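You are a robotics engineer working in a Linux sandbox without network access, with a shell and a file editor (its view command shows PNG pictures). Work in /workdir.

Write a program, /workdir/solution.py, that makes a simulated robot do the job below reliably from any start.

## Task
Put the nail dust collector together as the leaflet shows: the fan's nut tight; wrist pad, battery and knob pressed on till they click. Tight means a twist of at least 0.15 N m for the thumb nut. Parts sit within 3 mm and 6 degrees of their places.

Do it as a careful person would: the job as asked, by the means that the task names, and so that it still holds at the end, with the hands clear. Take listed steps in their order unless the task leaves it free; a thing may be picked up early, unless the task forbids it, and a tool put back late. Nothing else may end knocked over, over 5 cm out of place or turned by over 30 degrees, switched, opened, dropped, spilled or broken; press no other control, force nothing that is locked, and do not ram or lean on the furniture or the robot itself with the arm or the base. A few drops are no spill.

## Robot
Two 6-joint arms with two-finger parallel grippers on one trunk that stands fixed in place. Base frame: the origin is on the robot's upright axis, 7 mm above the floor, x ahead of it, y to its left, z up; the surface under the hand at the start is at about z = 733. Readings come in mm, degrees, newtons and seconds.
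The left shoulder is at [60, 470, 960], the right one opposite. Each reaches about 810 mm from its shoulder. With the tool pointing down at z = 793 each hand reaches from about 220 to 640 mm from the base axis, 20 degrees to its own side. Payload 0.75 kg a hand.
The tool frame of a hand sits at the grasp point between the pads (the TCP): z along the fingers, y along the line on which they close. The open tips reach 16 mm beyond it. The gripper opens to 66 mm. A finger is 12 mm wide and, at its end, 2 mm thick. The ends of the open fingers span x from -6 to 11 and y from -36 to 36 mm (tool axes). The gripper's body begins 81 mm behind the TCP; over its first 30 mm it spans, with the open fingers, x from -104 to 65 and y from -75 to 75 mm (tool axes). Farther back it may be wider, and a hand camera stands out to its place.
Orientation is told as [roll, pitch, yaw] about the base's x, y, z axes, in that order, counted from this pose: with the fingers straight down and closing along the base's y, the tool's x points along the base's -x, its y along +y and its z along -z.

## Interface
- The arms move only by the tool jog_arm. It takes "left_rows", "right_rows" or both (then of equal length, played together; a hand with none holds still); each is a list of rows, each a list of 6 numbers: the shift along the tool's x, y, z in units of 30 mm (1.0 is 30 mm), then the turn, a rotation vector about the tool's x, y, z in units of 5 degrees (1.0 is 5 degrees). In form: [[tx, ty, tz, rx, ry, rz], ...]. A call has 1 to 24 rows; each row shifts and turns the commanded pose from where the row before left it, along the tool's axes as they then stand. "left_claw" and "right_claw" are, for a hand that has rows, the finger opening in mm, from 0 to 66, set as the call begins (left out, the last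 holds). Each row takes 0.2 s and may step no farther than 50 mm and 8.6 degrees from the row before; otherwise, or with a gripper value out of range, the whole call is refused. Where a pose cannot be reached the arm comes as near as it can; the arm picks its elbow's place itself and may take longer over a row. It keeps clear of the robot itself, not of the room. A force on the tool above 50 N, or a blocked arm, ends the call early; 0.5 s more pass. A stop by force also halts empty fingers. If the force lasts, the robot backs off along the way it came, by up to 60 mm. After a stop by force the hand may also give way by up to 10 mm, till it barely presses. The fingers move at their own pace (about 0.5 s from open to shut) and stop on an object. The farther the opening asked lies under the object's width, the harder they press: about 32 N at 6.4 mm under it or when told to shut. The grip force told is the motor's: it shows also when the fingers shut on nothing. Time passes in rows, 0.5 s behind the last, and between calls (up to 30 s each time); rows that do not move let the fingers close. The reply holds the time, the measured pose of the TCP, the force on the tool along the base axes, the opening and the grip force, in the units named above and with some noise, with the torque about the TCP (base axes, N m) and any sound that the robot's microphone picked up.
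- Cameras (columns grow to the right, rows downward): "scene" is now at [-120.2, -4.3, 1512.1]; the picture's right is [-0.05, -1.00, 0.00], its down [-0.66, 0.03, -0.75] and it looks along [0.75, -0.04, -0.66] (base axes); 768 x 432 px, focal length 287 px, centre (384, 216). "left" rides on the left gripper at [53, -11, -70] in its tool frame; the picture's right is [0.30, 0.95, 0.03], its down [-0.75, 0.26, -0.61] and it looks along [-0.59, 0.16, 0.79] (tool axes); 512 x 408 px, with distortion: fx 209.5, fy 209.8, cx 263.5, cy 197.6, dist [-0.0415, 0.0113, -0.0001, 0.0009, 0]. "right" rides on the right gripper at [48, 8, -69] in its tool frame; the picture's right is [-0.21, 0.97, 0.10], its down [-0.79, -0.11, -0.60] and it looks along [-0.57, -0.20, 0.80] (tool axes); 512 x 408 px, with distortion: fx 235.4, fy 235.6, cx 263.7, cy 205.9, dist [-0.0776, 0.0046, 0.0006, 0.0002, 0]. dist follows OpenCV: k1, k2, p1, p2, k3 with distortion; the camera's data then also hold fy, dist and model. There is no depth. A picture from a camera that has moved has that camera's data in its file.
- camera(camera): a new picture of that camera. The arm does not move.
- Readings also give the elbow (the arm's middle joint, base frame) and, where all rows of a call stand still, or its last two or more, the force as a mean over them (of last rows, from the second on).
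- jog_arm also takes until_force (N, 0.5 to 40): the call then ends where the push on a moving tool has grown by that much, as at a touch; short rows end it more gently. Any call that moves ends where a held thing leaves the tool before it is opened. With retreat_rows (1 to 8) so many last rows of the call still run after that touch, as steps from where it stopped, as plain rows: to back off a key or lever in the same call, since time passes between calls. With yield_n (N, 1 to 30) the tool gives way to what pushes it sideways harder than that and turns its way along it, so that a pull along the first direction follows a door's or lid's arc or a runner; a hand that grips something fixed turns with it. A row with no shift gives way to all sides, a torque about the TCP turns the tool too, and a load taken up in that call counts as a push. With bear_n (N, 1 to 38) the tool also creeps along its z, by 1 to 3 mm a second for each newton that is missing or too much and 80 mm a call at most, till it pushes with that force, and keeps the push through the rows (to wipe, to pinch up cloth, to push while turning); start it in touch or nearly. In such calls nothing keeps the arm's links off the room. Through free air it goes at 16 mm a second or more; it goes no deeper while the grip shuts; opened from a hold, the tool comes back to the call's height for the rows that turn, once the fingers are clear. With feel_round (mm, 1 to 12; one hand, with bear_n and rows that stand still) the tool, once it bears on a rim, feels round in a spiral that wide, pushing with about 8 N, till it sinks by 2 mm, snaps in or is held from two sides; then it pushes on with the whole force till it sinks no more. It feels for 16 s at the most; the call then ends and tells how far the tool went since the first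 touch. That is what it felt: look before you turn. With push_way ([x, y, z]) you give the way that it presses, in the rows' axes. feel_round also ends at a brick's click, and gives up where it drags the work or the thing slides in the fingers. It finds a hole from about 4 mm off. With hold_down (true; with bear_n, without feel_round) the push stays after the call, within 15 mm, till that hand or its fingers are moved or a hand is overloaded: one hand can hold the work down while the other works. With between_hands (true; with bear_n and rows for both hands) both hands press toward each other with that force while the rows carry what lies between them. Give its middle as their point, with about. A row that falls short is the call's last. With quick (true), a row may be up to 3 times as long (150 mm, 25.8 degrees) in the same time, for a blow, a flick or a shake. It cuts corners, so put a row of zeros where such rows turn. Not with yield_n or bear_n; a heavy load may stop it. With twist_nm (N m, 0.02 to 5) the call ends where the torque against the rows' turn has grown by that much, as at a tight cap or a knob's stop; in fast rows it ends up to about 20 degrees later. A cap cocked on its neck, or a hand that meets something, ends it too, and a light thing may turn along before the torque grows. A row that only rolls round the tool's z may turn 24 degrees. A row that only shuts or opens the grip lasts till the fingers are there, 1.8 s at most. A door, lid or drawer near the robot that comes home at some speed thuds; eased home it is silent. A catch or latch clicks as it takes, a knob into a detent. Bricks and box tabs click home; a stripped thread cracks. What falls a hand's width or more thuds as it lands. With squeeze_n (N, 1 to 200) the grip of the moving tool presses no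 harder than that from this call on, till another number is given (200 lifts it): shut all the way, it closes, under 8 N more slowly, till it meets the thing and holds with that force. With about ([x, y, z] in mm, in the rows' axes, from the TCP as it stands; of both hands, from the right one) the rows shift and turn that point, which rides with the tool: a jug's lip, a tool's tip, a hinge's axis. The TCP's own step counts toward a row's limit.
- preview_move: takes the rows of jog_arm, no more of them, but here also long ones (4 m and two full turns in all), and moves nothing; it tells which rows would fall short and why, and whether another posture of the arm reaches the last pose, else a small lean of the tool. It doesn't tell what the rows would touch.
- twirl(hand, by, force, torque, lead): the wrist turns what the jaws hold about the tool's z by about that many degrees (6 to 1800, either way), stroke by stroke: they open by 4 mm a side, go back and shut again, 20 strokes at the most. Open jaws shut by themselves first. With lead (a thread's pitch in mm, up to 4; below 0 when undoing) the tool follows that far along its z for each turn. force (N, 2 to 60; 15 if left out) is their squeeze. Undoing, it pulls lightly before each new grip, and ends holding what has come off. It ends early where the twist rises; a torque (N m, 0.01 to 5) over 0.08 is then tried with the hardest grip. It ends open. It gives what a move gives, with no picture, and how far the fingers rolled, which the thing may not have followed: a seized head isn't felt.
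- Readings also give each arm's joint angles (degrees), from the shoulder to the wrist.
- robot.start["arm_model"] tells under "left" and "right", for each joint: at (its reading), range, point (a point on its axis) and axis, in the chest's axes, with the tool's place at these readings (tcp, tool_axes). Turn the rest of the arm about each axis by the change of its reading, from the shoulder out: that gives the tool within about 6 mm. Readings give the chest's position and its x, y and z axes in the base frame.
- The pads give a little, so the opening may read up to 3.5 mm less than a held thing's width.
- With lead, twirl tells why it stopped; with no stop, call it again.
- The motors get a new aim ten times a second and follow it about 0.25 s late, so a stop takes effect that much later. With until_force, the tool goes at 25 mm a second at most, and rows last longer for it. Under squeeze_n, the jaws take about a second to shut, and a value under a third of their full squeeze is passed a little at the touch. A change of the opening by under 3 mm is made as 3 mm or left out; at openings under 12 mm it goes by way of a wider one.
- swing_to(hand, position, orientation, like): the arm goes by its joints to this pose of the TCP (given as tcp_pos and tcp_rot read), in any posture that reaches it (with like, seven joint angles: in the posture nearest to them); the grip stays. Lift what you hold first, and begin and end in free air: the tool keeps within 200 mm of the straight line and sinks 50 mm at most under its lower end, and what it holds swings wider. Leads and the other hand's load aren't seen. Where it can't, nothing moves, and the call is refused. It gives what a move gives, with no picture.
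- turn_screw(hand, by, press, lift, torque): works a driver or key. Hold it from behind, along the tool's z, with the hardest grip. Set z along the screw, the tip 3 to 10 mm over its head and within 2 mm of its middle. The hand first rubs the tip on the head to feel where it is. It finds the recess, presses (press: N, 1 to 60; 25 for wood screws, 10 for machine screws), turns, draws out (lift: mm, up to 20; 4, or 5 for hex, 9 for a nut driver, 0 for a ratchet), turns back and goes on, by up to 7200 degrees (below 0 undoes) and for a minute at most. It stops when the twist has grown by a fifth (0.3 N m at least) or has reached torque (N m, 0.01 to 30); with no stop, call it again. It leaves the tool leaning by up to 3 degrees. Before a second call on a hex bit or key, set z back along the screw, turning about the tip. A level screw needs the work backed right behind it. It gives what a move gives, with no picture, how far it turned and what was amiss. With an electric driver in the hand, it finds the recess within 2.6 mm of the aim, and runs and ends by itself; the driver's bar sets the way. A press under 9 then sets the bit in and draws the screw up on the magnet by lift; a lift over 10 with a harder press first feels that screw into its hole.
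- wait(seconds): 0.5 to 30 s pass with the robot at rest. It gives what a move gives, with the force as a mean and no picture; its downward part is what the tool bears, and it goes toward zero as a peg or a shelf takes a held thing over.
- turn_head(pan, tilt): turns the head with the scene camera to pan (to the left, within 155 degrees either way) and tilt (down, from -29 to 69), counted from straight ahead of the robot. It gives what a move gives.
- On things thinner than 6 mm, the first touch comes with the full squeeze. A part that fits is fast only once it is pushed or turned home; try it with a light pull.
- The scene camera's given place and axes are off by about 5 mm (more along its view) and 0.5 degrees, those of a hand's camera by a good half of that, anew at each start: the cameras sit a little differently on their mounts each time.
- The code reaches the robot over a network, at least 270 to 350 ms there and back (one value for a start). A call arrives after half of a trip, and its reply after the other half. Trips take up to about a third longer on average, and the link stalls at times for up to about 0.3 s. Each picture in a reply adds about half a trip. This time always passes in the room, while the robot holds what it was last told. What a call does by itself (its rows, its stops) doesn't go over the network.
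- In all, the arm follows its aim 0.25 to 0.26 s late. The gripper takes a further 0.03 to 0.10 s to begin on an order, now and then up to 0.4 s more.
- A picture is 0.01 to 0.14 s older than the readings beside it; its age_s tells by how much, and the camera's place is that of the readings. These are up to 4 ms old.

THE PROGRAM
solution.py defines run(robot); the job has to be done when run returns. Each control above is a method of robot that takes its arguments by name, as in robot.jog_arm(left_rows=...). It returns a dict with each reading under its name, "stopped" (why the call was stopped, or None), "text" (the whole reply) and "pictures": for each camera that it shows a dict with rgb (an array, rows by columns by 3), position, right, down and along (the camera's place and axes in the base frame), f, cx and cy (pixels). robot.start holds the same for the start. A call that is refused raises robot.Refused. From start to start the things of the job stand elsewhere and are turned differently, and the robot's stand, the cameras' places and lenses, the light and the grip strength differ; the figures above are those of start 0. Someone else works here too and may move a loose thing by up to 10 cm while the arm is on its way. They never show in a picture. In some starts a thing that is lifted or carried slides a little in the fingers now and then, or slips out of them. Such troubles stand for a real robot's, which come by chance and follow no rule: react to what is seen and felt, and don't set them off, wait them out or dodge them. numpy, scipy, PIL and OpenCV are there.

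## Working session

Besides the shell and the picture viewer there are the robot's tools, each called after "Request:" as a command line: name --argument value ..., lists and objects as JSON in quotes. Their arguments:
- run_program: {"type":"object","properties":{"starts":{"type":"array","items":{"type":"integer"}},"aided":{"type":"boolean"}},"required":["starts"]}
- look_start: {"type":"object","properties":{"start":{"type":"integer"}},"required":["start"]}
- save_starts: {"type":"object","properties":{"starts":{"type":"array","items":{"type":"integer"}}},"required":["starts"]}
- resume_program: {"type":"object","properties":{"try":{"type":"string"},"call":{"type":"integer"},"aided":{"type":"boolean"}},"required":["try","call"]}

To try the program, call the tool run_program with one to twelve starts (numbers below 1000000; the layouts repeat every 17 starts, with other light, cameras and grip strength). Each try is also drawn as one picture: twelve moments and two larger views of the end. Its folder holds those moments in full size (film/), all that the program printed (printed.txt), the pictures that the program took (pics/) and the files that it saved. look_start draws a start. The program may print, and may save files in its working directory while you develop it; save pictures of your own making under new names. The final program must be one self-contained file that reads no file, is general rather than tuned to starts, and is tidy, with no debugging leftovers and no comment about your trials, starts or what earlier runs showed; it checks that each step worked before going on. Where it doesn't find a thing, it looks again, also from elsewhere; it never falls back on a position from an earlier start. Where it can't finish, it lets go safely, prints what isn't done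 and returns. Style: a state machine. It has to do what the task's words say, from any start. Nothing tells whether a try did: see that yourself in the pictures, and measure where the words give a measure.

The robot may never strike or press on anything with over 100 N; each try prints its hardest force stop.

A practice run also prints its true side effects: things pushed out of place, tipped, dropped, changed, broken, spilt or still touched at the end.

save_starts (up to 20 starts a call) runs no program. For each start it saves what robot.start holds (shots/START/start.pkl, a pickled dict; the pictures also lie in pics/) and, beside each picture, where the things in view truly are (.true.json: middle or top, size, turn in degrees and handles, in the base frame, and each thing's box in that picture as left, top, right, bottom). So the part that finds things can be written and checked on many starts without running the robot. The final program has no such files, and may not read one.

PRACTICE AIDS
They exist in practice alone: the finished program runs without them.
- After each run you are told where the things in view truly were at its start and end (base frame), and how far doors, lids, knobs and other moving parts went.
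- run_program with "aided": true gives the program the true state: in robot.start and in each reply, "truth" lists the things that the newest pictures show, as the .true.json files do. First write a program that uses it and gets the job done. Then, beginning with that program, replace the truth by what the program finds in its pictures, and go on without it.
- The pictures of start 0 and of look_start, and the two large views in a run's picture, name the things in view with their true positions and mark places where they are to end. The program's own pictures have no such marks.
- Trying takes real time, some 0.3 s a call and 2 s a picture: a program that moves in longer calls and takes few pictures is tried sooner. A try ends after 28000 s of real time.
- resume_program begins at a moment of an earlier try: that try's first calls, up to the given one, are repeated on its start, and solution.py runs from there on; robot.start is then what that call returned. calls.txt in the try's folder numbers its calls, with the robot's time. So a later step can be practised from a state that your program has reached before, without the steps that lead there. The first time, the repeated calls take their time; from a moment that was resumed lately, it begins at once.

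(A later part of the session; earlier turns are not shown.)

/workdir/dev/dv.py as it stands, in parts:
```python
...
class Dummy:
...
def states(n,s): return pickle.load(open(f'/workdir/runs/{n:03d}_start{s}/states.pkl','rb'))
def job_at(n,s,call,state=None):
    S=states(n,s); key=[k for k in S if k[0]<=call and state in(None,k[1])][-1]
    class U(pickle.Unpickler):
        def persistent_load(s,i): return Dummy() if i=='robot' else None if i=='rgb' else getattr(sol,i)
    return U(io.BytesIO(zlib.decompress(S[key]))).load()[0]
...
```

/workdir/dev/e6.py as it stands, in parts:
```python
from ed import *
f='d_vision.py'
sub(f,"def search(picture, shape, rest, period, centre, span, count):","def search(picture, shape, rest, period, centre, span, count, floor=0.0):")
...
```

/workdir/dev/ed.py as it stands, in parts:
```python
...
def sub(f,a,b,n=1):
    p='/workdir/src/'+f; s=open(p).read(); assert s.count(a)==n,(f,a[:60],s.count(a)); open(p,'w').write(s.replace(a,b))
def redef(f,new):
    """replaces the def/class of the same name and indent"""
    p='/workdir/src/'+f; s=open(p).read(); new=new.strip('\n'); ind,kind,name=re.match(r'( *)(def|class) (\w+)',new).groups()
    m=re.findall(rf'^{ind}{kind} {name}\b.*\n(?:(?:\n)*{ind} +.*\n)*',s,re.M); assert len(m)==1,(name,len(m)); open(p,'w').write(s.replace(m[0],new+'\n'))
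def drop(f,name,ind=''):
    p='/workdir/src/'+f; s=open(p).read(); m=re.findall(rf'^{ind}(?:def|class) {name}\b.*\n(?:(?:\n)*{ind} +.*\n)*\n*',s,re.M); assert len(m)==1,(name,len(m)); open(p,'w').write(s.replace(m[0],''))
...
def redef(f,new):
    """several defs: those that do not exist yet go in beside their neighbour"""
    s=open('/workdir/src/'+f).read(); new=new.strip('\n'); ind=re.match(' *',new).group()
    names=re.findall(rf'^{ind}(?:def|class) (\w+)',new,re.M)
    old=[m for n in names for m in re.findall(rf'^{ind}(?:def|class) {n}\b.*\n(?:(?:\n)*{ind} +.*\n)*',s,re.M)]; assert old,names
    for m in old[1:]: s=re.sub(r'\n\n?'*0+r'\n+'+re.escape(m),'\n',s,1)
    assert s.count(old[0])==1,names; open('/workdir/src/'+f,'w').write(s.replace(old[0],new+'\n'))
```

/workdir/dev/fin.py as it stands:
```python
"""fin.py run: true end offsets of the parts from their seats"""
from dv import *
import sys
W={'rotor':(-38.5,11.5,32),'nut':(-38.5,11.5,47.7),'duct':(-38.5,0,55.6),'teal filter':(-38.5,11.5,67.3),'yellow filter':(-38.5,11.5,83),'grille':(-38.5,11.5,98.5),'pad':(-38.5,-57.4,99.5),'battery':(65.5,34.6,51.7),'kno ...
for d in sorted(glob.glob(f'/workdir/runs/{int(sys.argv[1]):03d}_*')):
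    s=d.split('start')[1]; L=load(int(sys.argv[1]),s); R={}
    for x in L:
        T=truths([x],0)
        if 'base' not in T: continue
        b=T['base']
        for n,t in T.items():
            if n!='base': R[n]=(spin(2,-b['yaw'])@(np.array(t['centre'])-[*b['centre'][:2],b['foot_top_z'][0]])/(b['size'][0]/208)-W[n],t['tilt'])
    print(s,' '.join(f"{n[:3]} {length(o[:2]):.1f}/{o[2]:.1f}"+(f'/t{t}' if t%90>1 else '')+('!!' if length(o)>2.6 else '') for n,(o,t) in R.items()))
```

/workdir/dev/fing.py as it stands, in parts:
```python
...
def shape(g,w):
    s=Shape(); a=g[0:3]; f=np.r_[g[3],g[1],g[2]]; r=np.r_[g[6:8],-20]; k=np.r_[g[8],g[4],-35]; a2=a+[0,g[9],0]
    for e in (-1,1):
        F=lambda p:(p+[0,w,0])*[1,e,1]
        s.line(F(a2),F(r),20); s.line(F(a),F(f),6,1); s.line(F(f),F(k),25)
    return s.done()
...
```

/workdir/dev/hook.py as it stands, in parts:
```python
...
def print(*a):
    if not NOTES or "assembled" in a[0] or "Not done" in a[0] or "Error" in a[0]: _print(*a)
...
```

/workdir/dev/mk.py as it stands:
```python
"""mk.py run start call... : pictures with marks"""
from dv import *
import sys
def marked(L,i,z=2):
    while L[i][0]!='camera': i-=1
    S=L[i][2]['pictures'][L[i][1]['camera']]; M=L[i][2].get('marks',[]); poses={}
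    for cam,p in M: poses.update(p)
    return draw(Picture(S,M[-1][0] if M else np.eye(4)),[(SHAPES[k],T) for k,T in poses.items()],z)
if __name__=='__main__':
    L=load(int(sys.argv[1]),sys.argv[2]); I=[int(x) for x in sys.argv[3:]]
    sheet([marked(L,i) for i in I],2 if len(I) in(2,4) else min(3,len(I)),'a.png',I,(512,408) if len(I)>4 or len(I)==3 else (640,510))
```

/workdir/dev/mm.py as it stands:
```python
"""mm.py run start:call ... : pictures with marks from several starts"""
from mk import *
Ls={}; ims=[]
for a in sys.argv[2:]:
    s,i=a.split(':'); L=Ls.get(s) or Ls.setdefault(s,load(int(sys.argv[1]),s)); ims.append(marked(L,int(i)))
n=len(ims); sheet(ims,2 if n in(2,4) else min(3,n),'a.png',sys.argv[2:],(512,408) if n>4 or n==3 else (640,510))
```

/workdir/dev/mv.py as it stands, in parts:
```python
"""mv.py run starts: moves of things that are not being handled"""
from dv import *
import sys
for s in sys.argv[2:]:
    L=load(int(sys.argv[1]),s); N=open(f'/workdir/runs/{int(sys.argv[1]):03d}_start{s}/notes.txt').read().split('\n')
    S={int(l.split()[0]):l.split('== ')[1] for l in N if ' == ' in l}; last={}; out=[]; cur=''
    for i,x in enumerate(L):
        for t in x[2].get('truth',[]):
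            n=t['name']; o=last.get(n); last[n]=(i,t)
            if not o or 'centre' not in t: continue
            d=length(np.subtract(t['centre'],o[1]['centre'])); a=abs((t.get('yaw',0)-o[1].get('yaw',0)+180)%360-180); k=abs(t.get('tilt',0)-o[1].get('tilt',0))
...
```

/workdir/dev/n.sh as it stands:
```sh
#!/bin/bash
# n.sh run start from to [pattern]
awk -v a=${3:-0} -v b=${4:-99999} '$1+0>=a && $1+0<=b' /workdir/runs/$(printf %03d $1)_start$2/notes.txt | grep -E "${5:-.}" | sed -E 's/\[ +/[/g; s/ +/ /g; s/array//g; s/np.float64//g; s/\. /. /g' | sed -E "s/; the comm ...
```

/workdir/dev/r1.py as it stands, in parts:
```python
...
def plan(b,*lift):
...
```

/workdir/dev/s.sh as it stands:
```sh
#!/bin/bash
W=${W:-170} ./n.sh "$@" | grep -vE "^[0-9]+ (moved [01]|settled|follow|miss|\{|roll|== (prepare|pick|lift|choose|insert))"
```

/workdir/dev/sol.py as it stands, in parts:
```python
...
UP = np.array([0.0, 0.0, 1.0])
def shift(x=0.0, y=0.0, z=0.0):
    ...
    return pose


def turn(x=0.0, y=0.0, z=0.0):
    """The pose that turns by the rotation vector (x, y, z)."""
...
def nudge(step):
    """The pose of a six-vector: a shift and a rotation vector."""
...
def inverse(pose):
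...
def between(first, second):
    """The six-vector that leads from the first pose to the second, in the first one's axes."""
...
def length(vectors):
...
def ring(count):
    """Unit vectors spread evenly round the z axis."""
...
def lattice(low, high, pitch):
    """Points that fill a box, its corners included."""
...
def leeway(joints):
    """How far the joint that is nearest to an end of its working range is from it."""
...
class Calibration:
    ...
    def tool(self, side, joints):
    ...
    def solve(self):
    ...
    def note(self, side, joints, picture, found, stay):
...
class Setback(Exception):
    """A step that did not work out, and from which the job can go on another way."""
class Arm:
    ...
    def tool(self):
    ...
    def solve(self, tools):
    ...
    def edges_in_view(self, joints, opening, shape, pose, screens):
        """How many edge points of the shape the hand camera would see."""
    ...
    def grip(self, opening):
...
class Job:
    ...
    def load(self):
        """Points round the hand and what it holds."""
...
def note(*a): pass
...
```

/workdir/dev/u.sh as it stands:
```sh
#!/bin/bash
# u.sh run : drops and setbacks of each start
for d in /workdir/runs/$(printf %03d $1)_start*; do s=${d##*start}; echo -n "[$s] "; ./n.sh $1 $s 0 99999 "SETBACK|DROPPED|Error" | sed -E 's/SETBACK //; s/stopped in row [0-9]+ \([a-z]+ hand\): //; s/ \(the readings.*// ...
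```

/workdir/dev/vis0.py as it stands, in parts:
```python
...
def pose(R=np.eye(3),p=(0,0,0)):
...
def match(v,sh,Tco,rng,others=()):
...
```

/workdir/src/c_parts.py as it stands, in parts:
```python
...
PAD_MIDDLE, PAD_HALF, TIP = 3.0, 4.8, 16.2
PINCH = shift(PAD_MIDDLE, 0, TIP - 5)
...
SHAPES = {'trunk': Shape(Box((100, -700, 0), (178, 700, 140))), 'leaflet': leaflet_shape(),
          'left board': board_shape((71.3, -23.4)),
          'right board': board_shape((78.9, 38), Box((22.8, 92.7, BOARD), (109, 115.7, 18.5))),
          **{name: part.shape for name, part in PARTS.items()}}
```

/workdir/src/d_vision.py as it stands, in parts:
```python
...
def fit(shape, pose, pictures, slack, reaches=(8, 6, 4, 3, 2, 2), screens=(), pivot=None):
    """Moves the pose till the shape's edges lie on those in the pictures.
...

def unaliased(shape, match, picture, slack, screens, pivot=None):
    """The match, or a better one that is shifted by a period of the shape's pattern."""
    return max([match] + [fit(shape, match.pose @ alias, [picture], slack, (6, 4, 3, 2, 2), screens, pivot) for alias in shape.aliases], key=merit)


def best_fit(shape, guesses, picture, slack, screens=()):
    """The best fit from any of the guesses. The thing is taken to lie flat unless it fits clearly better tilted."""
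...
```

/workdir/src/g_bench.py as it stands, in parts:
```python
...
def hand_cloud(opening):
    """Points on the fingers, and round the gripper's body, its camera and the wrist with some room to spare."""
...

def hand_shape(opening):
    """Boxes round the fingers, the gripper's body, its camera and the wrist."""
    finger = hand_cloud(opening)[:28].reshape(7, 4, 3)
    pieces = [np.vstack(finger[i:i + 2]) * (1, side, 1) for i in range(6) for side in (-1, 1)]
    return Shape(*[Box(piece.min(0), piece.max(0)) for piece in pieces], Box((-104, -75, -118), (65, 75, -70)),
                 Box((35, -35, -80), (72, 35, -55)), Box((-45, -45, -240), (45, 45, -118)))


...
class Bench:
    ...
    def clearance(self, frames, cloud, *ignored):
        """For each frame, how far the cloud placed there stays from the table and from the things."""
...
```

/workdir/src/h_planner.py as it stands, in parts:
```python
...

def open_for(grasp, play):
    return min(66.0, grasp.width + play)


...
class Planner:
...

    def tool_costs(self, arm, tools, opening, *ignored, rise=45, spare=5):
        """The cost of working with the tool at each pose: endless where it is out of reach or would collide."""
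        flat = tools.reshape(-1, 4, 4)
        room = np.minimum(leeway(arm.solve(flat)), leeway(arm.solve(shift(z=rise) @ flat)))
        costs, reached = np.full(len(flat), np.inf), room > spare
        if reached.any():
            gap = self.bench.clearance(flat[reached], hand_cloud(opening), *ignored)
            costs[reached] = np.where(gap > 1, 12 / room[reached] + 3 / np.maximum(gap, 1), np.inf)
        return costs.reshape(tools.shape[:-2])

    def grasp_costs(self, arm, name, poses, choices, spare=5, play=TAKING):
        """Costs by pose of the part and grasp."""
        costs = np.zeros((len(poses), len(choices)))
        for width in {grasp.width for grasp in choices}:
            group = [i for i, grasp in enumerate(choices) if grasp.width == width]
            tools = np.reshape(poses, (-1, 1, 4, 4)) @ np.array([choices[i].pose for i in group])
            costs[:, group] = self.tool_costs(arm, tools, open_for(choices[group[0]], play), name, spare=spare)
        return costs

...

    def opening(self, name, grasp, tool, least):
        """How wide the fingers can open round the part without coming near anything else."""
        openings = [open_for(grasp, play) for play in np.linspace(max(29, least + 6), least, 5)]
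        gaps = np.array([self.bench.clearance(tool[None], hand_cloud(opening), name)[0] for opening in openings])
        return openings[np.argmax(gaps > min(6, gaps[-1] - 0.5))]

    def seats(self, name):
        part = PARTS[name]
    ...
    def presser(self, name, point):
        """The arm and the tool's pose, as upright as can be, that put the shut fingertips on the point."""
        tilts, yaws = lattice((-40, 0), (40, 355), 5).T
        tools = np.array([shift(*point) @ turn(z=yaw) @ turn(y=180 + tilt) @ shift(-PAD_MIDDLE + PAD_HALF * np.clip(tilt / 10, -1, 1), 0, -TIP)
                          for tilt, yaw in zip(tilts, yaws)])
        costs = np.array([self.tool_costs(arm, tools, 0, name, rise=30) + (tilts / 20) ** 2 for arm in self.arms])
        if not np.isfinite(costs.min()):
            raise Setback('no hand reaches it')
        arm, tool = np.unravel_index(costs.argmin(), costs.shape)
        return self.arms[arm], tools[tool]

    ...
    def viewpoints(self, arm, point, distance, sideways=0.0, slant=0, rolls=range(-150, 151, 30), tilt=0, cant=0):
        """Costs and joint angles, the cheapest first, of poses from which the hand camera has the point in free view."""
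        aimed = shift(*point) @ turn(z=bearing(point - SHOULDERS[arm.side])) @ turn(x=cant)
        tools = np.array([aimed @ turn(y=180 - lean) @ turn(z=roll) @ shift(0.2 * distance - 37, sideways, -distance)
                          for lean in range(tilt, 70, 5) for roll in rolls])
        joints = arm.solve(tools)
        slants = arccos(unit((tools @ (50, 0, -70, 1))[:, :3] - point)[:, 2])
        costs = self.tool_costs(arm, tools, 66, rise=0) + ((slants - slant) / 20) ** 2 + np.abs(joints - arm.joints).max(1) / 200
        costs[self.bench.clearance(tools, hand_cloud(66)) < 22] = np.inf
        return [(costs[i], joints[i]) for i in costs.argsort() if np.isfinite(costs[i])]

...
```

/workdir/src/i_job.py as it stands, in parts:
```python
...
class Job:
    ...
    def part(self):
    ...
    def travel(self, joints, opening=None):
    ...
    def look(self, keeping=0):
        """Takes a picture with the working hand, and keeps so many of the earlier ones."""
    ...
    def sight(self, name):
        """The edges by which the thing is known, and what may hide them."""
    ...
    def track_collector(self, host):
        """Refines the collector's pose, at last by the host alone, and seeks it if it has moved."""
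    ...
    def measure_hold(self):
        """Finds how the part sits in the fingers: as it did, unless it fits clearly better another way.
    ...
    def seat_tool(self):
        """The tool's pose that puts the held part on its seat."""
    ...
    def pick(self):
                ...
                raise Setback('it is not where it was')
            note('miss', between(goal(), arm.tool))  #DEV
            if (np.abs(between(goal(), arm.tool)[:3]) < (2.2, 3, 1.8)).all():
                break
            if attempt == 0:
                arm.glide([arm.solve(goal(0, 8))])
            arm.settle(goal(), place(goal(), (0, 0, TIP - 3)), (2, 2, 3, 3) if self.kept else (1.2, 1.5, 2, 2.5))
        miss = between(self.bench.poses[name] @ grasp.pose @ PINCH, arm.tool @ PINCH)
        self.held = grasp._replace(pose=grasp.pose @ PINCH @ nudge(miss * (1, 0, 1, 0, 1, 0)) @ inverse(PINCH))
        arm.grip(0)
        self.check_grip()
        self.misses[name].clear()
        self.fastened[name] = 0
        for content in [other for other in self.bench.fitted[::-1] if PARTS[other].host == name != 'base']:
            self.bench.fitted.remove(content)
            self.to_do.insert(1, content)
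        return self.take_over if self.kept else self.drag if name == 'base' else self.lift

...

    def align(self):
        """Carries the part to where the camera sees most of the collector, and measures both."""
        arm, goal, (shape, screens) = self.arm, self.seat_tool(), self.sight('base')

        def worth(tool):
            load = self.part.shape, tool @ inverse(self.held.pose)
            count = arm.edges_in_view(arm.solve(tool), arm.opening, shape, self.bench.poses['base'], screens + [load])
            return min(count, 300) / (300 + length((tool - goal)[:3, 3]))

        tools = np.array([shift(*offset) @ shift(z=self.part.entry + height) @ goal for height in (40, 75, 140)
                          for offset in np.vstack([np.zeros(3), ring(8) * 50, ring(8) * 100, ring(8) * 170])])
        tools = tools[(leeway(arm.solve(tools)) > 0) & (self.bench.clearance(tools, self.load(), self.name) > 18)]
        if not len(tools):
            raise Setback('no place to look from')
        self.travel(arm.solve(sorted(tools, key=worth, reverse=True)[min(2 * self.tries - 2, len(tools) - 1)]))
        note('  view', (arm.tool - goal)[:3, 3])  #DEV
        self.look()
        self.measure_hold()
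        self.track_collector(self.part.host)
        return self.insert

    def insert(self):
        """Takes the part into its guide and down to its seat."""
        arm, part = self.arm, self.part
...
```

```bash
cd /workdir/dev; cp -r ../src src_041; ./u.sh 41; python fin.py 41; python mv.py 41 72 79 89 96 97 98 99 100 | cut -c1-260 | head -30; grep -h settled /workdir/runs/041*/notes.txt | awk '{s+=$3;n++; if($3>8)b++} END{print s/n,n,b}';  grep -h settled /workdir/runs/040*/notes.txt | awk '{s+=$3;n++; if($3>8)b++} END{print s/n,n,b}'; cat build.py
```

```text
[100]  | 79 it cannot be seated as it is held x5 | 319 it does not go in x5
[72]  | 280 it is not where it was
[79] 
[89]  | 80 it is not where it was
[96]  | 218 it is not where it was
[97] 
[98]  | 581 the held thing left the tool
[99]  | 208 the collector is not where it was x4 | 508 it is not where it was x2
100 rot 0.9/-0.2 duc 0.5/0.8 tea 0.9/0.3 yel 1.2/-0.0 gri 0.3/-0.1 nut 0.9/0.5 pad 1.7/-0.1 bat 0.8/0.6 kno 0.3/-0.0
72 rot 0.7/-0.7 duc 0.1/-0.1 tea 0.4/-0.7 yel 0.7/-0.2 gri 0.4/-0.6 nut 0.4/-0.2 pad 1.0/-0.5 bat 0.7/0.8 kno 0.8/-0.7
79 rot 0.4/-0.4 duc 1.3/-0.5 tea 1.1/-0.0 yel 0.8/-0.4 gri 0.8/-0.6 nut 0.4/0.2 pad 0.8/-0.6 bat 1.1/0.3 kno 0.9/-0.3
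89 rot 1.0/-0.7 duc 0.1/-0.1 tea 1.5/-0.7 yel 0.6/-0.2 gri 0.6/-0.6 nut 1.3/-0.2 pad 1.4/-0.5 bat 0.8/-0.2 kno 0.2/-0.7
96 rot 0.8/-0.4 duc 0.4/-0.5 tea 0.8/-0.0 yel 0.7/-0.4 gri 0.9/-0.6 nut 0.9/0.2 pad 0.7/-0.6 bat 0.5/0.3 kno 0.1/-0.3
97 rot 0.9/0.0 duc 0.7/0.4 tea 0.8/0.7 yel 0.8/0.0 gri 1.6/0.5 nut 0.9/0.3 pad 1.0/0.5 bat 1.1/1.3 kno 0.8/-0.2
98 rot 0.9/0.2 duc 0.4/0.1 tea 0.5/0.1 yel 1.6/0.0 gri 0.9/0.1 nut 0.5/0.1 pad 0.9/0.1 bat 1.0/1.0 kno 0.4/-0.4
99 rot 0.9/-0.7 duc 0.7/-0.1 tea 0.9/-0.7 yel 1.3/-0.2 gri 0.4/-0.6 nut 0.4/-0.2 pad 1.3/0.5 bat 0.3/-0.2 kno 0.3/-0.7
72 -278 teal 45mm y2 t0 in pick teal; -386 grille 4mm y30 t4 in pick grille
79 -150 rotor 4mm y1 t0 in tighten nut; -191 duct 18mm y16 t2 in pick duct
89 -117 base 7mm y3 t0 in insert rotor; -392 grille 5mm y30 t4 in pick grille; -591 battery 5mm y1 t1 in insert knob
96 -129 rotor 3mm y164 t0 in tighten nut; -154 rotor 5mm y97 t0 in tighten nut; -236 duct 16mm y17 t3 in pick duct; -362 grille 4mm y0 t3 in pick grille
97 -384 pad 31mm y10 t5 in pick pad
98 -112 base 9mm y1 t0 in insert rotor; -225 base 7mm y7 t0 in tighten nut
99 -30 base 73mm y0 t0 in calibrate_overview base; -90 base 4mm y0 t0 in insert rotor; -238 duct 43mm y0 t3 in let_go duct; -541 board 5mm y1 t0 in pick knob; -542 board 27mm y0 t12 in lift knob; -544 board 28mm y2 t0 in align knob
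100 -66 base 56mm y10 t0 in pick rotor; -131 base 8mm y1 t0 in insert rotor; -383 duct 16mm y0 t6 in let_go duct; -384 duct 7mm y0 t0 in let_go duct
2.5539 269 1
3.29915 234 7
import glob,sys,re
src=''.join(open(f).read() for f in sorted(glob.glob('/workdir/src/*.py')))
open('/workdir/dev/sol.py','w').write(src+'\ndef note(*a): pass\ndef keep(*a): pass\n')
if sys.argv[1:]==['final']: open('/workdir/solution.py','w').write(re.sub(r'.*#DEV\n','',src))
elif len(sys.argv)>1: open('/workdir/solution.py','w').write(src+''.join('\n\n'+open('/workdir/dev/'+f).read() for f in sys.argv[1:]))
```

```bash
cd /workdir/dev; W=150 ./s.sh 41 100 66 100 | grep -v near | head -16; echo; W=150 ./s.sh 41 100 296 340 | grep -v near | head -30; echo;  W=150 ./s.sh 41 99 200 222 | grep -v near | head -20; python mm.py 41 100:309 100:313 100:319 99:208 99:539 99:542
```

```text
71 track rotor 0.74 0.73 152 all 0.73 152 [0.5 -0.7 0.5 0.1 0.1 -0.2]
74 track rotor 0.69 0.69 145 all 0.70 297 [0 0 -0.1 0.1 0 0 ]
77 hold kept 0.76 0.76 110 [-0.3 0 0.2 0 0 0 ] w 30.20
77 == carry rotor left
77 == align rotor left
78 view [-0.4 171.3 171. ]
79 hold (0, 0) 0.63 0.74 109 [1. 0 -2.7 0.2 -0.6 -0.7] w 30.00
79 track base 0.09 0.12 275 all 0.12 274 [-0.8 6.7 0 0 0 3.6]
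79 recognise base 0.89 231 291 [385.8 -103.8 -0.3 0 0 -163.3] moved 63.08 False
79 host base 0.88 231 [-0.1 -0.2 0 0 0 0 ]
79 SETBACK it cannot be seated as it is held
79 == recover rotor left
82 == carry rotor left
82 == align rotor left
82 SETBACK it cannot be seated as it is held
82 == recover rotor left

296 recognise duct 0.96 234 360 [405.1 166.2 4. 0 0 100.1] moved 48.31 True
298 track duct 0.94 0.94 343 all 0.94 577 [0.3 -0.1 0.4 0 -0.2 0 ]
298 plan 2.55 left tilt 30.03 skew (0, 0) at [56.5 -9.7 67.9]
301 track duct 0.95 0.95 152 all 0.85 731 [-0.3 -0.2 -0.6 -0.1 0.1 0 ]
304 track duct 0.96 0.96 136 all 0.80 634 [-0.4 -0.2 0.2 -0.1 0.1 -0.1]
307 hold (0, 0) 0.19 0.92 136 [-7.1 0.2 -16.3 0.1 0.3 0.1] w 7.30
307 == carry duct left
307 == align duct left
308 view [71. 70 79.2]
309 hold kept 0.92 0.92 136 [0.1 -0.1 -0.4 0 0 0 ] w 7.30
309 track base 0.93 0.93 166 all 0.94 166 [0.6 -0.3 0 0 0 -0.1]
309 host base 0.94 163 [0 0 0 0 0 0.]
312 hold kept 0.91 0.91 136 [0.2 0 -0.3 0 0 0 ] w 7.30
312 track base 1.00 1.00 72 all 0.92 238 [-0.4 -0.2 0 0 0 -0.1]
312 host base 0.92 235 [0 0 0 0 0 -0.]
316 leant [-56 -66 0] [-1.4 2.4 5.2 -0.7 0 0.1] [-4.5 5.6 4.2]
317 entered [0.5 1.6 10.6 2.2 -4.2 0.2] [-2.4 5. 2.2] (T([-42. , -14.2, 67.6]), 0.0, 4)
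318 sink [-3. 5.5 11.4 0.9 0.6 -0.2] [-3.5 7. 2.6] (T([-41.9, -10 , 68.7]), 0.0, 3)
319 hold kept 0.92 0.92 135 [-0.7 0.1 1. -0.3 -0.1 0 ] w 7.30
319 sunk [-3.5 5.5 12.9 1. 0.8 -0.1] (T([-41.9, -10 , 68.7]), 0.0, 3)
319 SETBACK it does not go in
319 == recover duct left
324 == carry duct left
324 == align duct left
325 view [36.3 34.3 81.1]
326 hold kept 0.89 0.89 136 [0.3 -0.2 -0.8 0.1 0 0.1] w 7.30
326 track base 0.96 0.96 117 all 0.96 117 [-0.3 -0.1 0 0 0 0.2]
326 host base 0.96 117 [0 0 0 0 0 0.]
329 hold kept 0.90 0.90 136 [0.2 0 -0.2 0.1 -0.1 0 ] w 7.30
329 track base 1.00 1.00 72 all 0.98 189 [-0.1 0 0 0 0 0 ]

200 track duct 0.87 0.87 217 all 0.58 936 [-0.8 0.2 -1.4 -0.7 0.6 -0.2]
203 track duct 0.75 0.75 156 all 0.65 756 [0.2 -0.1 -0.1 0.1 0.1 -0.1]
206 hold kept 0.75 0.75 107 [-0.4 0.2 -0.4 -0.1 0.1 0 ] w 7.40
206 == carry duct left
206 == align duct left
207 view [120.2 121.1 43.1]
208 hold kept 0.73 0.73 107 [0 -0.1 -0.2 0 0.1 0 ] w 7.40
208 track base hidden 0
208 recognise base 0.00 0 318 [350.4 -92.7 0 0 0 -30.7] moved 0.00 False
208 SETBACK the collector is not where it was
208 == recover duct left
212 == carry duct left
212 == align duct left
214 view [0.3 -2.6 47.1]
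215 hold kept 0.79 0.79 107 [0 -0.1 -0.5 0.1 0 -0.1] w 7.40
215 track base hidden 0
215 recognise base 0.22 61 315 [283.1 -19. 0.3 0 0 178.8] moved 99.78 False
215 SETBACK the collector is not where it was
215 == recover duct left
220 == carry duct left
```

View /workdir/pics/a.png

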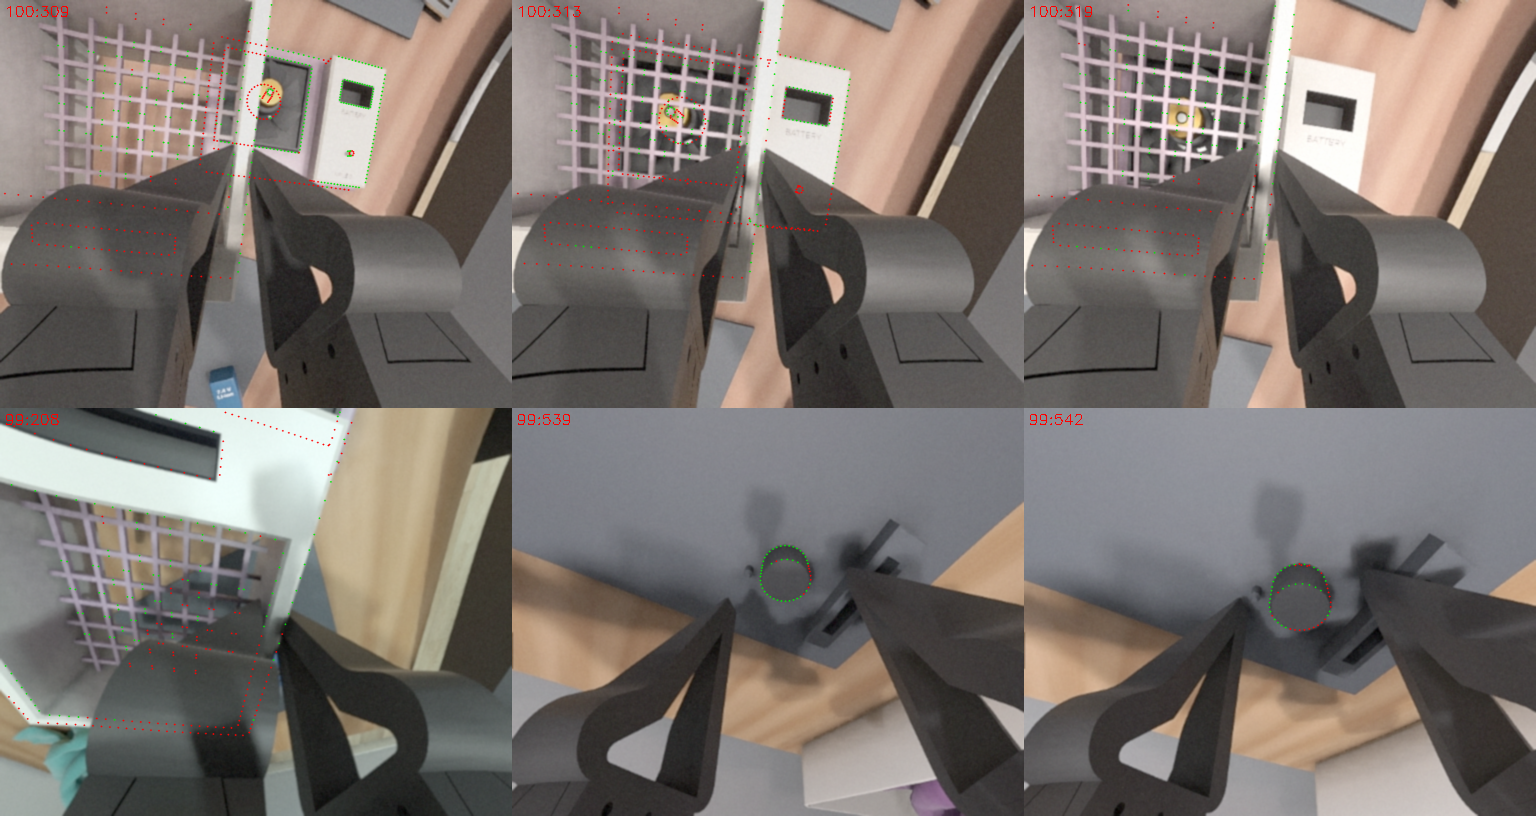

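```bash
cd /workdir/dev; cat > gw.py <<'E'
from dv import *
G=defaultdict(list)
for d in sorted(glob.glob('/workdir/runs/04[01]_start*')):
    r=int(d.split('/')[-1][:3]); s=d.split('start')[-1]; S=states(r,s)
    class U(pickle.Unpickler):
        def persistent_load(s,i): return Dummy() if i=='robot' else None if i=='rgb' else getattr(sol,i)
    for k in S:
        if k[1] in('lift','drag','take_over'):
            J=U(io.BytesIO(zlib.decompress(S[k]))).load()[0]; G[J.name,J.held.width].append((round(J.arm.opening-J.held.width*J.calibration.scale,1),J.plan.skew))
for k in sorted(G):
    v=[float(a) for a,b in G[k] if b==(0,0)]; print(k,min(v,default=0),max(v,default=0),len(v),[(float(a),b) for a,b in G[k] if b!=(0,0)])
E
python gw.py; grep -n -A10 "^def board_shape" ../src/c_parts.py; grep -n "hand_cloud" ../src/*.py | cut -c1-150
```

```text
('base', 7.6) -0.6 -0.2 10 []
('battery', 23.2) -1.4 -1.1 15 []
('battery', 38.4) -0.9 -0.5 16 []
('duct', 8) -0.7 -0.5 14 [(0.6, (-7, -12)), (0.2, (-7, -12)), (0.3, (-7, -12)), (0.7, (-7, -12))]
('duct', 31) -0.6 -0.2 3 []
('grille', 5.8) 0.8 1.1 11 [(0.9, (7, -24)), (1.2, (7, -24)), (1.1, (7, -24))]
('grille', 34) -0.1 -0.1 1 [(0.5, (-7, 0))]
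('knob', 26.7) -1.2 3.3 14 [(-0.3, (7, 0)), (-0.1, (7, 0))]
('nut', 26.7) -2.4 -0.7 20 []
('pad', 21) -0.7 -0.6 2 []
('pad', 26.6) -0.9 0.1 14 [(1.1, (7, 12))]
('rotor', 32.6) -1.5 0.9 18 []
('teal filter', 7.4) -1.0 -0.7 16 []
('yellow filter', 7.4) -1.0 -0.7 16 []
110:def board_shape(peg, *blocks):
111-    """A board with a peg, and blocks for holding parts."""
112-    shape = Shape(Box((-139, -146, -20), (139, 146, BOARD - HEIGHT_DOUBT)), Drum(2.8, 0, 14.5, *peg), *blocks)
113-    shape.rectangle((0, 0, BOARD), (137.5, 144.7), (28, 28), BLUE)
114-    shape.fine = True
115-    shape.circle((*peg, 14.5), 2.8, 6)
116-    for block in blocks:
117-        shape.rounded_box(block.low, block.high, 0.1, (16, 5, 2))
118-    return shape
119-
120-
../src/g_bench.py:5:def hand_cloud(opening):
../src/g_bench.py:16:    finger = hand_cloud(opening)[:28].reshape(7, 4, 3)
../src/g_bench.py:105:            changed &= ~self.cells_under(self.shadow(place(tool, hand_cloud(66))), 8)
../src/h_planner.py:49:        points = hand_cloud(opening) @ frames[:, :3, :3].swapaxes(1, 2) + frames[:, None, :3, 3]
../src/h_planner.py:69:            gap = self.bench.clearance(flat[reached], hand_cloud(opening), *ignored)
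../src/h_planner.py:122:        gaps = np.array([self.bench.clearance(tool[None], hand_cloud(opening), name)[0] for opening in openings])
../src/h_planner.py:242:        costs[self.bench.clearance(tools, hand_cloud(66)) < 22] = np.inf
../src/i_job.py:93:        return np.vstack([hand_cloud(self.arm.opening), place(inverse(self.held.pose), self.part.shape.cloud())])
../src/i_job.py:102:            arm.glide(self.planner.path(arm, joints, hand_cloud(max(arm.opening, opening or 0))), 32, opening)
```

```bash
cd /workdir/dev; grep -n -B1 -A3 "^def duct_shape\|^def pad_shape" ../src/c_parts.py | head -20; cat > p.py <<'E'
from ed import *
sub('g_bench.py','''def hand_shape(opening):''','''def shutting_cloud(width, play):
    """Points on the hand when it is open round that width, and on the way that its fingertips take as they shut."""
    opening = min(66.0, width + play)
    way = lattice((PAD_MIDDLE - PAD_HALF, width / 2 + 2, TIP), (PAD_MIDDLE + PAD_HALF, opening / 2, TIP), 6)
    return np.vstack([hand_cloud(opening), way, way * (1, -1, 1)])


def hand_shape(opening):''')
drop('h_planner.py','open_for')
sub('h_planner.py',"def tool_costs(self, arm, tools, opening,","def tool_costs(self, arm, tools, cloud,")
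sub('h_planner.py',"self.bench.clearance(flat[reached], hand_cloud(opening), *ignored)","self.bench.clearance(flat[reached], cloud, *ignored)")
sub('h_planner.py',"open_for(choices[group[0]], play)","shutting_cloud(width, play)")
sub('h_planner.py',"self.tool_costs(arm, tools, 0, name","self.tool_costs(arm, tools, hand_cloud(0), name")
sub('h_planner.py',"self.tool_costs(arm, tools, 66, rise","self.tool_costs(arm, tools, hand_cloud(66), rise")
redef('h_planner.py','''
    def opening(self, name, grasp, tool, least):
        """How wide the fingers can open round the part without coming near anything else."""
        plays = np.linspace(max(29, least + 6), least, 5)
        gaps = np.array([self.bench.clearance(tool[None], shutting_cloud(grasp.width, play), name)[0] for play in plays])
        return min(66.0, grasp.width + plays[np.argmax(gaps > min(6, gaps[-1] - 0.5))])
''')
sub('i_job.py',"""        self.held = grasp._replace(pose=grasp.pose @ PINCH @ nudge(miss * (1, 0, 1, 0, 1, 0)) @ inverse(PINCH))
        arm.grip(0)
""","""        arm.grip(0)
        if arm.opening > grasp.width * self.calibration.scale + 2.5 + length(skew) / 3:
            raise Setback('the fingers have caught something else')
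        self.held = grasp._replace(pose=grasp.pose @ PINCH @ nudge(miss * (1, 0, 1, 0, 1, 0)) @ inverse(PINCH))
""")
redef('d_vision.py','''
def unaliased(shape, match, picture, slack, screens, pivot=None):
    """The match, unless one of the shape's aliases fits clearly better."""
    others = [fit(shape, match.pose @ alias, [picture], slack, (8, 6, 4, 3, 2, 2), screens, pivot) for alias in shape.aliases]
    return max([match] + [other for other in others if other.share > match.share + 0.02], key=lambda option: option.share * option.count ** 0.2)
''')
redef('i_job.py','''
    def align(self):
        """Carries the part to where the camera sees most of the collector, and measures both."""
        arm, goal, (shape, screens) = self.arm, self.seat_tool(), self.sight('base')

        def worth(tool):
            load, way = (self.part.shape, tool @ inverse(self.held.pose)), between(goal, tool)
            count = arm.edges_in_view(arm.solve(tool), arm.opening, shape, self.bench.poses['base'], screens + [load])
            return min(count, 300) / (300 + length(way[:3]) + 10 * length(way[3:]))

        offsets = np.vstack([np.zeros(3), ring(8) * 50, ring(8) * 100, ring(8) * 170]) + self.part.entry * UP
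        tools = np.array([shift(*offset + height * UP) @ goal @ turn(*goal[2, :3] * yaw)
                          for offset, height, yaw in itertools.product(offsets, (40, 75, 140), (0, -35, 35))])
        tools = tools[(leeway(arm.solve(tools)) > 0) & (self.bench.clearance(tools, self.load(), self.name) > 18)]
        if not len(tools):
            raise Setback('no place to look from')
        self.travel(arm.solve(sorted(tools, key=worth, reverse=True)[min(2 * self.tries - 2, len(tools) - 1)]))
        note('  view', (arm.tool - goal)[:3, 3], length(between(goal, arm.tool)[3:]))  #DEV
        self.look()
        self.measure_hold()
        self.track_collector(self.part.host)
        return self.insert
''')
E
python p.py; python build.py; cat > q5.py <<'E'
from dv import *
for c in (206,212):
    J=job_at(41,99,c,'align'); J.bench.shapes.update(SHAPES); L=load(41,99); arm=J.arm; arm.first_shot=L[0][2]['pictures'][arm.side]
    goal=J.seat_tool(); shape,screens=J.sight('base'); print(arm.solve(goal),J.held.pose[:3,3],J.held.width, J.plan.cost)
    offsets = np.vstack([np.zeros(3), ring(8) * 50, ring(8) * 100, ring(8) * 170]) + J.part.entry * UP
    R=[]
    for offset, height, yaw in itertools.product(offsets, (40, 75, 140), (0, -35, 35)):
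        t=shift(*offset + height * UP) @ goal @ turn(*goal[2, :3] * yaw)
        R.append((arm.edges_in_view(arm.solve(t), arm.opening, shape, J.bench.poses['base'], screens + [(J.part.shape,t@inverse(J.held.pose))]),round(leeway(arm.solve(t))),round(J.bench.clearance(t[None],J.load(),'duct')[0]),offset.round(),height,yaw))
    R.sort(key=lambda r:-r[0]); print(R[:3]); print([r for r in R if r[1]>0 and r[2]>18][:4])
E
python q5.py | sed 's/np.int64//g; s/array//g'
```

```text
46-
47:def duct_shape():
48-    shape = Shape(Box((-60.6, -72.1, 0), (-53, 72.1, 77.2)), Box((53, -72.1, 0), (60.6, 72.1, 77.2)),
49-                  Box((-60.6, 64.5, 0), (60.6, 72.1, 77.2)), Box((-60.6, -72.1, 0), (60.6, -41.5, 77.2)),
50-                  envelopes=(Box((-54, -42, 40), (54, 65, 43.5)),))
--
99-
100:def pad_shape():
101-    shape = Shape(Box((-55.6, -11.3, 13.1), (55.6, 11.3, 29.9)), Box((-28.7, -3.7, 0.4), (28.7, 3.7, 14)),
102-                  envelopes=(Box((-57.7, -13.4, 11), (57.7, 13.4, 32)),))
103-    shape.colour = ROSE
[ -68.58   48.52   57.84    1.19   71.42 -127.72] [-56.69  -2.29  70.65] 8 1.3060865743349113
[((282), -13, 40, ([ 120., -120.,    5.]), 140, 0), ((269), -13, 40, ([ 120., -120.,    5.]), 140, -35), ((239), -13, 40, ([ 120., -120.,    5.]), 75, 0)]
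[((73), 27, 40, ([120., 120.,   5.]), 140, 35), ((63), 27, 40, ([120., 120.,   5.]), 75, 35), ((57), 27, 40, ([120., 120.,   5.]), 40, 35), ((47), 19, 40, ([71., 71.,  5.]), 75, 35)]
[ -68.55   48.48   57.85    1.11   71.41 -127.65] [-56.62  -2.24  70.9 ] 8 1.3060865743349113
[((283), -13, 40, ([ 120., -120.,    5.]), 140, 0), ((269), -13, 40, ([ 120., -120.,    5.]), 140, -35), ((239), -13, 40, ([ 120., -120.,    5.]), 75, 0)]
[((75), 27, 40, ([120., 120.,   5.]), 140, 35), ((63), 27, 40, ([120., 120.,   5.]), 75, 35), ((57), 27, 40, ([120., 120.,   5.]), 40, 35), ((48), 19, 40, ([71., 71.,  5.]), 75, 35)]
```

```bash
cd /workdir && ls && wc -l src/*.py && cat dev/build.py && cat dev/ed.py && cat dev/q3.py
```

```text
dev
pics
runs
shots
solution.py
src
start0
   130 src/a_geometry.py
   104 src/b_outline.py
   240 src/c_parts.py
   252 src/d_vision.py
   174 src/e_calibration.py
   195 src/f_arm.py
   221 src/g_bench.py
   260 src/h_planner.py
   746 src/i_job.py
  2322 total
import glob,sys,re
src=''.join(open(f).read() for f in sorted(glob.glob('/workdir/src/*.py')))
open('/workdir/dev/sol.py','w').write(src+'\ndef note(*a): pass\ndef keep(*a): pass\n')
if sys.argv[1:]==['final']: open('/workdir/solution.py','w').write(re.sub(r'.*#DEV\n','',src))
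elif len(sys.argv)>1: open('/workdir/solution.py','w').write(src+''.join('\n\n'+open('/workdir/dev/'+f).read() for f in sys.argv[1:]))
import re
def sub(f,a,b,n=1):
    p='/workdir/src/'+f; s=open(p).read(); assert s.count(a)==n,(f,a[:60],s.count(a)); open(p,'w').write(s.replace(a,b))
def redef(f,new):
    """replaces the def/class of the same name and indent"""
    p='/workdir/src/'+f; s=open(p).read(); new=new.strip('\n'); ind,kind,name=re.match(r'( *)(def|class) (\w+)',new).groups()
    m=re.findall(rf'^{ind}{kind} {name}\b.*\n(?:(?:\n)*{ind} +.*\n)*',s,re.M); assert len(m)==1,(name,len(m)); open(p,'w').write(s.replace(m[0],new+'\n'))
def drop(f,name,ind=''):
    p='/workdir/src/'+f; s=open(p).read(); m=re.findall(rf'^{ind}(?:def|class) {name}\b.*\n(?:(?:\n)*{ind} +.*\n)*\n*',s,re.M); assert len(m)==1,(name,len(m)); open(p,'w').write(s.replace(m[0],''))
_redef=redef
def redef(f,new):
    """several defs: those that do not exist yet go in beside their neighbour"""
    s=open('/workdir/src/'+f).read(); new=new.strip('\n'); ind=re.match(' *',new).group()
    names=re.findall(rf'^{ind}(?:def|class) (\w+)',new,re.M)
    old=[m for n in names for m in re.findall(rf'^{ind}(?:def|class) {n}\b.*\n(?:(?:\n)*{ind} +.*\n)*',s,re.M)]; assert old,names
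    for m in old[1:]: s=re.sub(r'\n\n?'*0+r'\n+'+re.escape(m),'\n',s,1)
    assert s.count(old[0])==1,names; open('/workdir/src/'+f,'w').write(s.replace(old[0],new+'\n'))
from dv import *
sol.note=lambda *a: print(*a); sol.keep=lambda *a:None
L=load(40,72)
def at(i,st=None):
    J=job_at(40,72,i,st); J.bench.shapes.update(SHAPES); o=[x[2] for x in L[:i] if 'left_tcp_pos' in x[2]][-1]; J.arm.read(o); J.pictures=[picture_at(L,i,J)]; return J
J=at(408,'lift'); J.measure_hold(); a=draw(picture_at(L,408,J),[(SHAPES['grille'],J.bench.poses['grille'])])
J=at(427,'check'); m=best_fit(SHAPES['grille'], J.planner.seatings('grille'), J.pictures[0], (1.5, 1.5, 5, 3, 3, 5), J.screens('grille')); J.bench.poses['grille']=m.pose; print(m.share,J.off_seat()); b=draw(J.pictures[0],[(SHAPES['grille'],m.pose)])
J=at(435,'find'); m=J.recognise('grille',np.array([343,-30,90.]),LYING,True); J.bench.poses['grille']=m.pose; print(J.off_seat()); c=draw(J.pictures[0],[(SHAPES['grille'],m.pose)])
J=at(437,'find'); print(J.recognise('grille',np.array([633,-84,10.]),LYING,True) is None)
J=at(440,'find'); print(J.recognise('grille',np.array([560,300,10.]),LYING,True) is None)
sheet([a,b,c],3,'a.png',[408,427,435],(512,408))
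```

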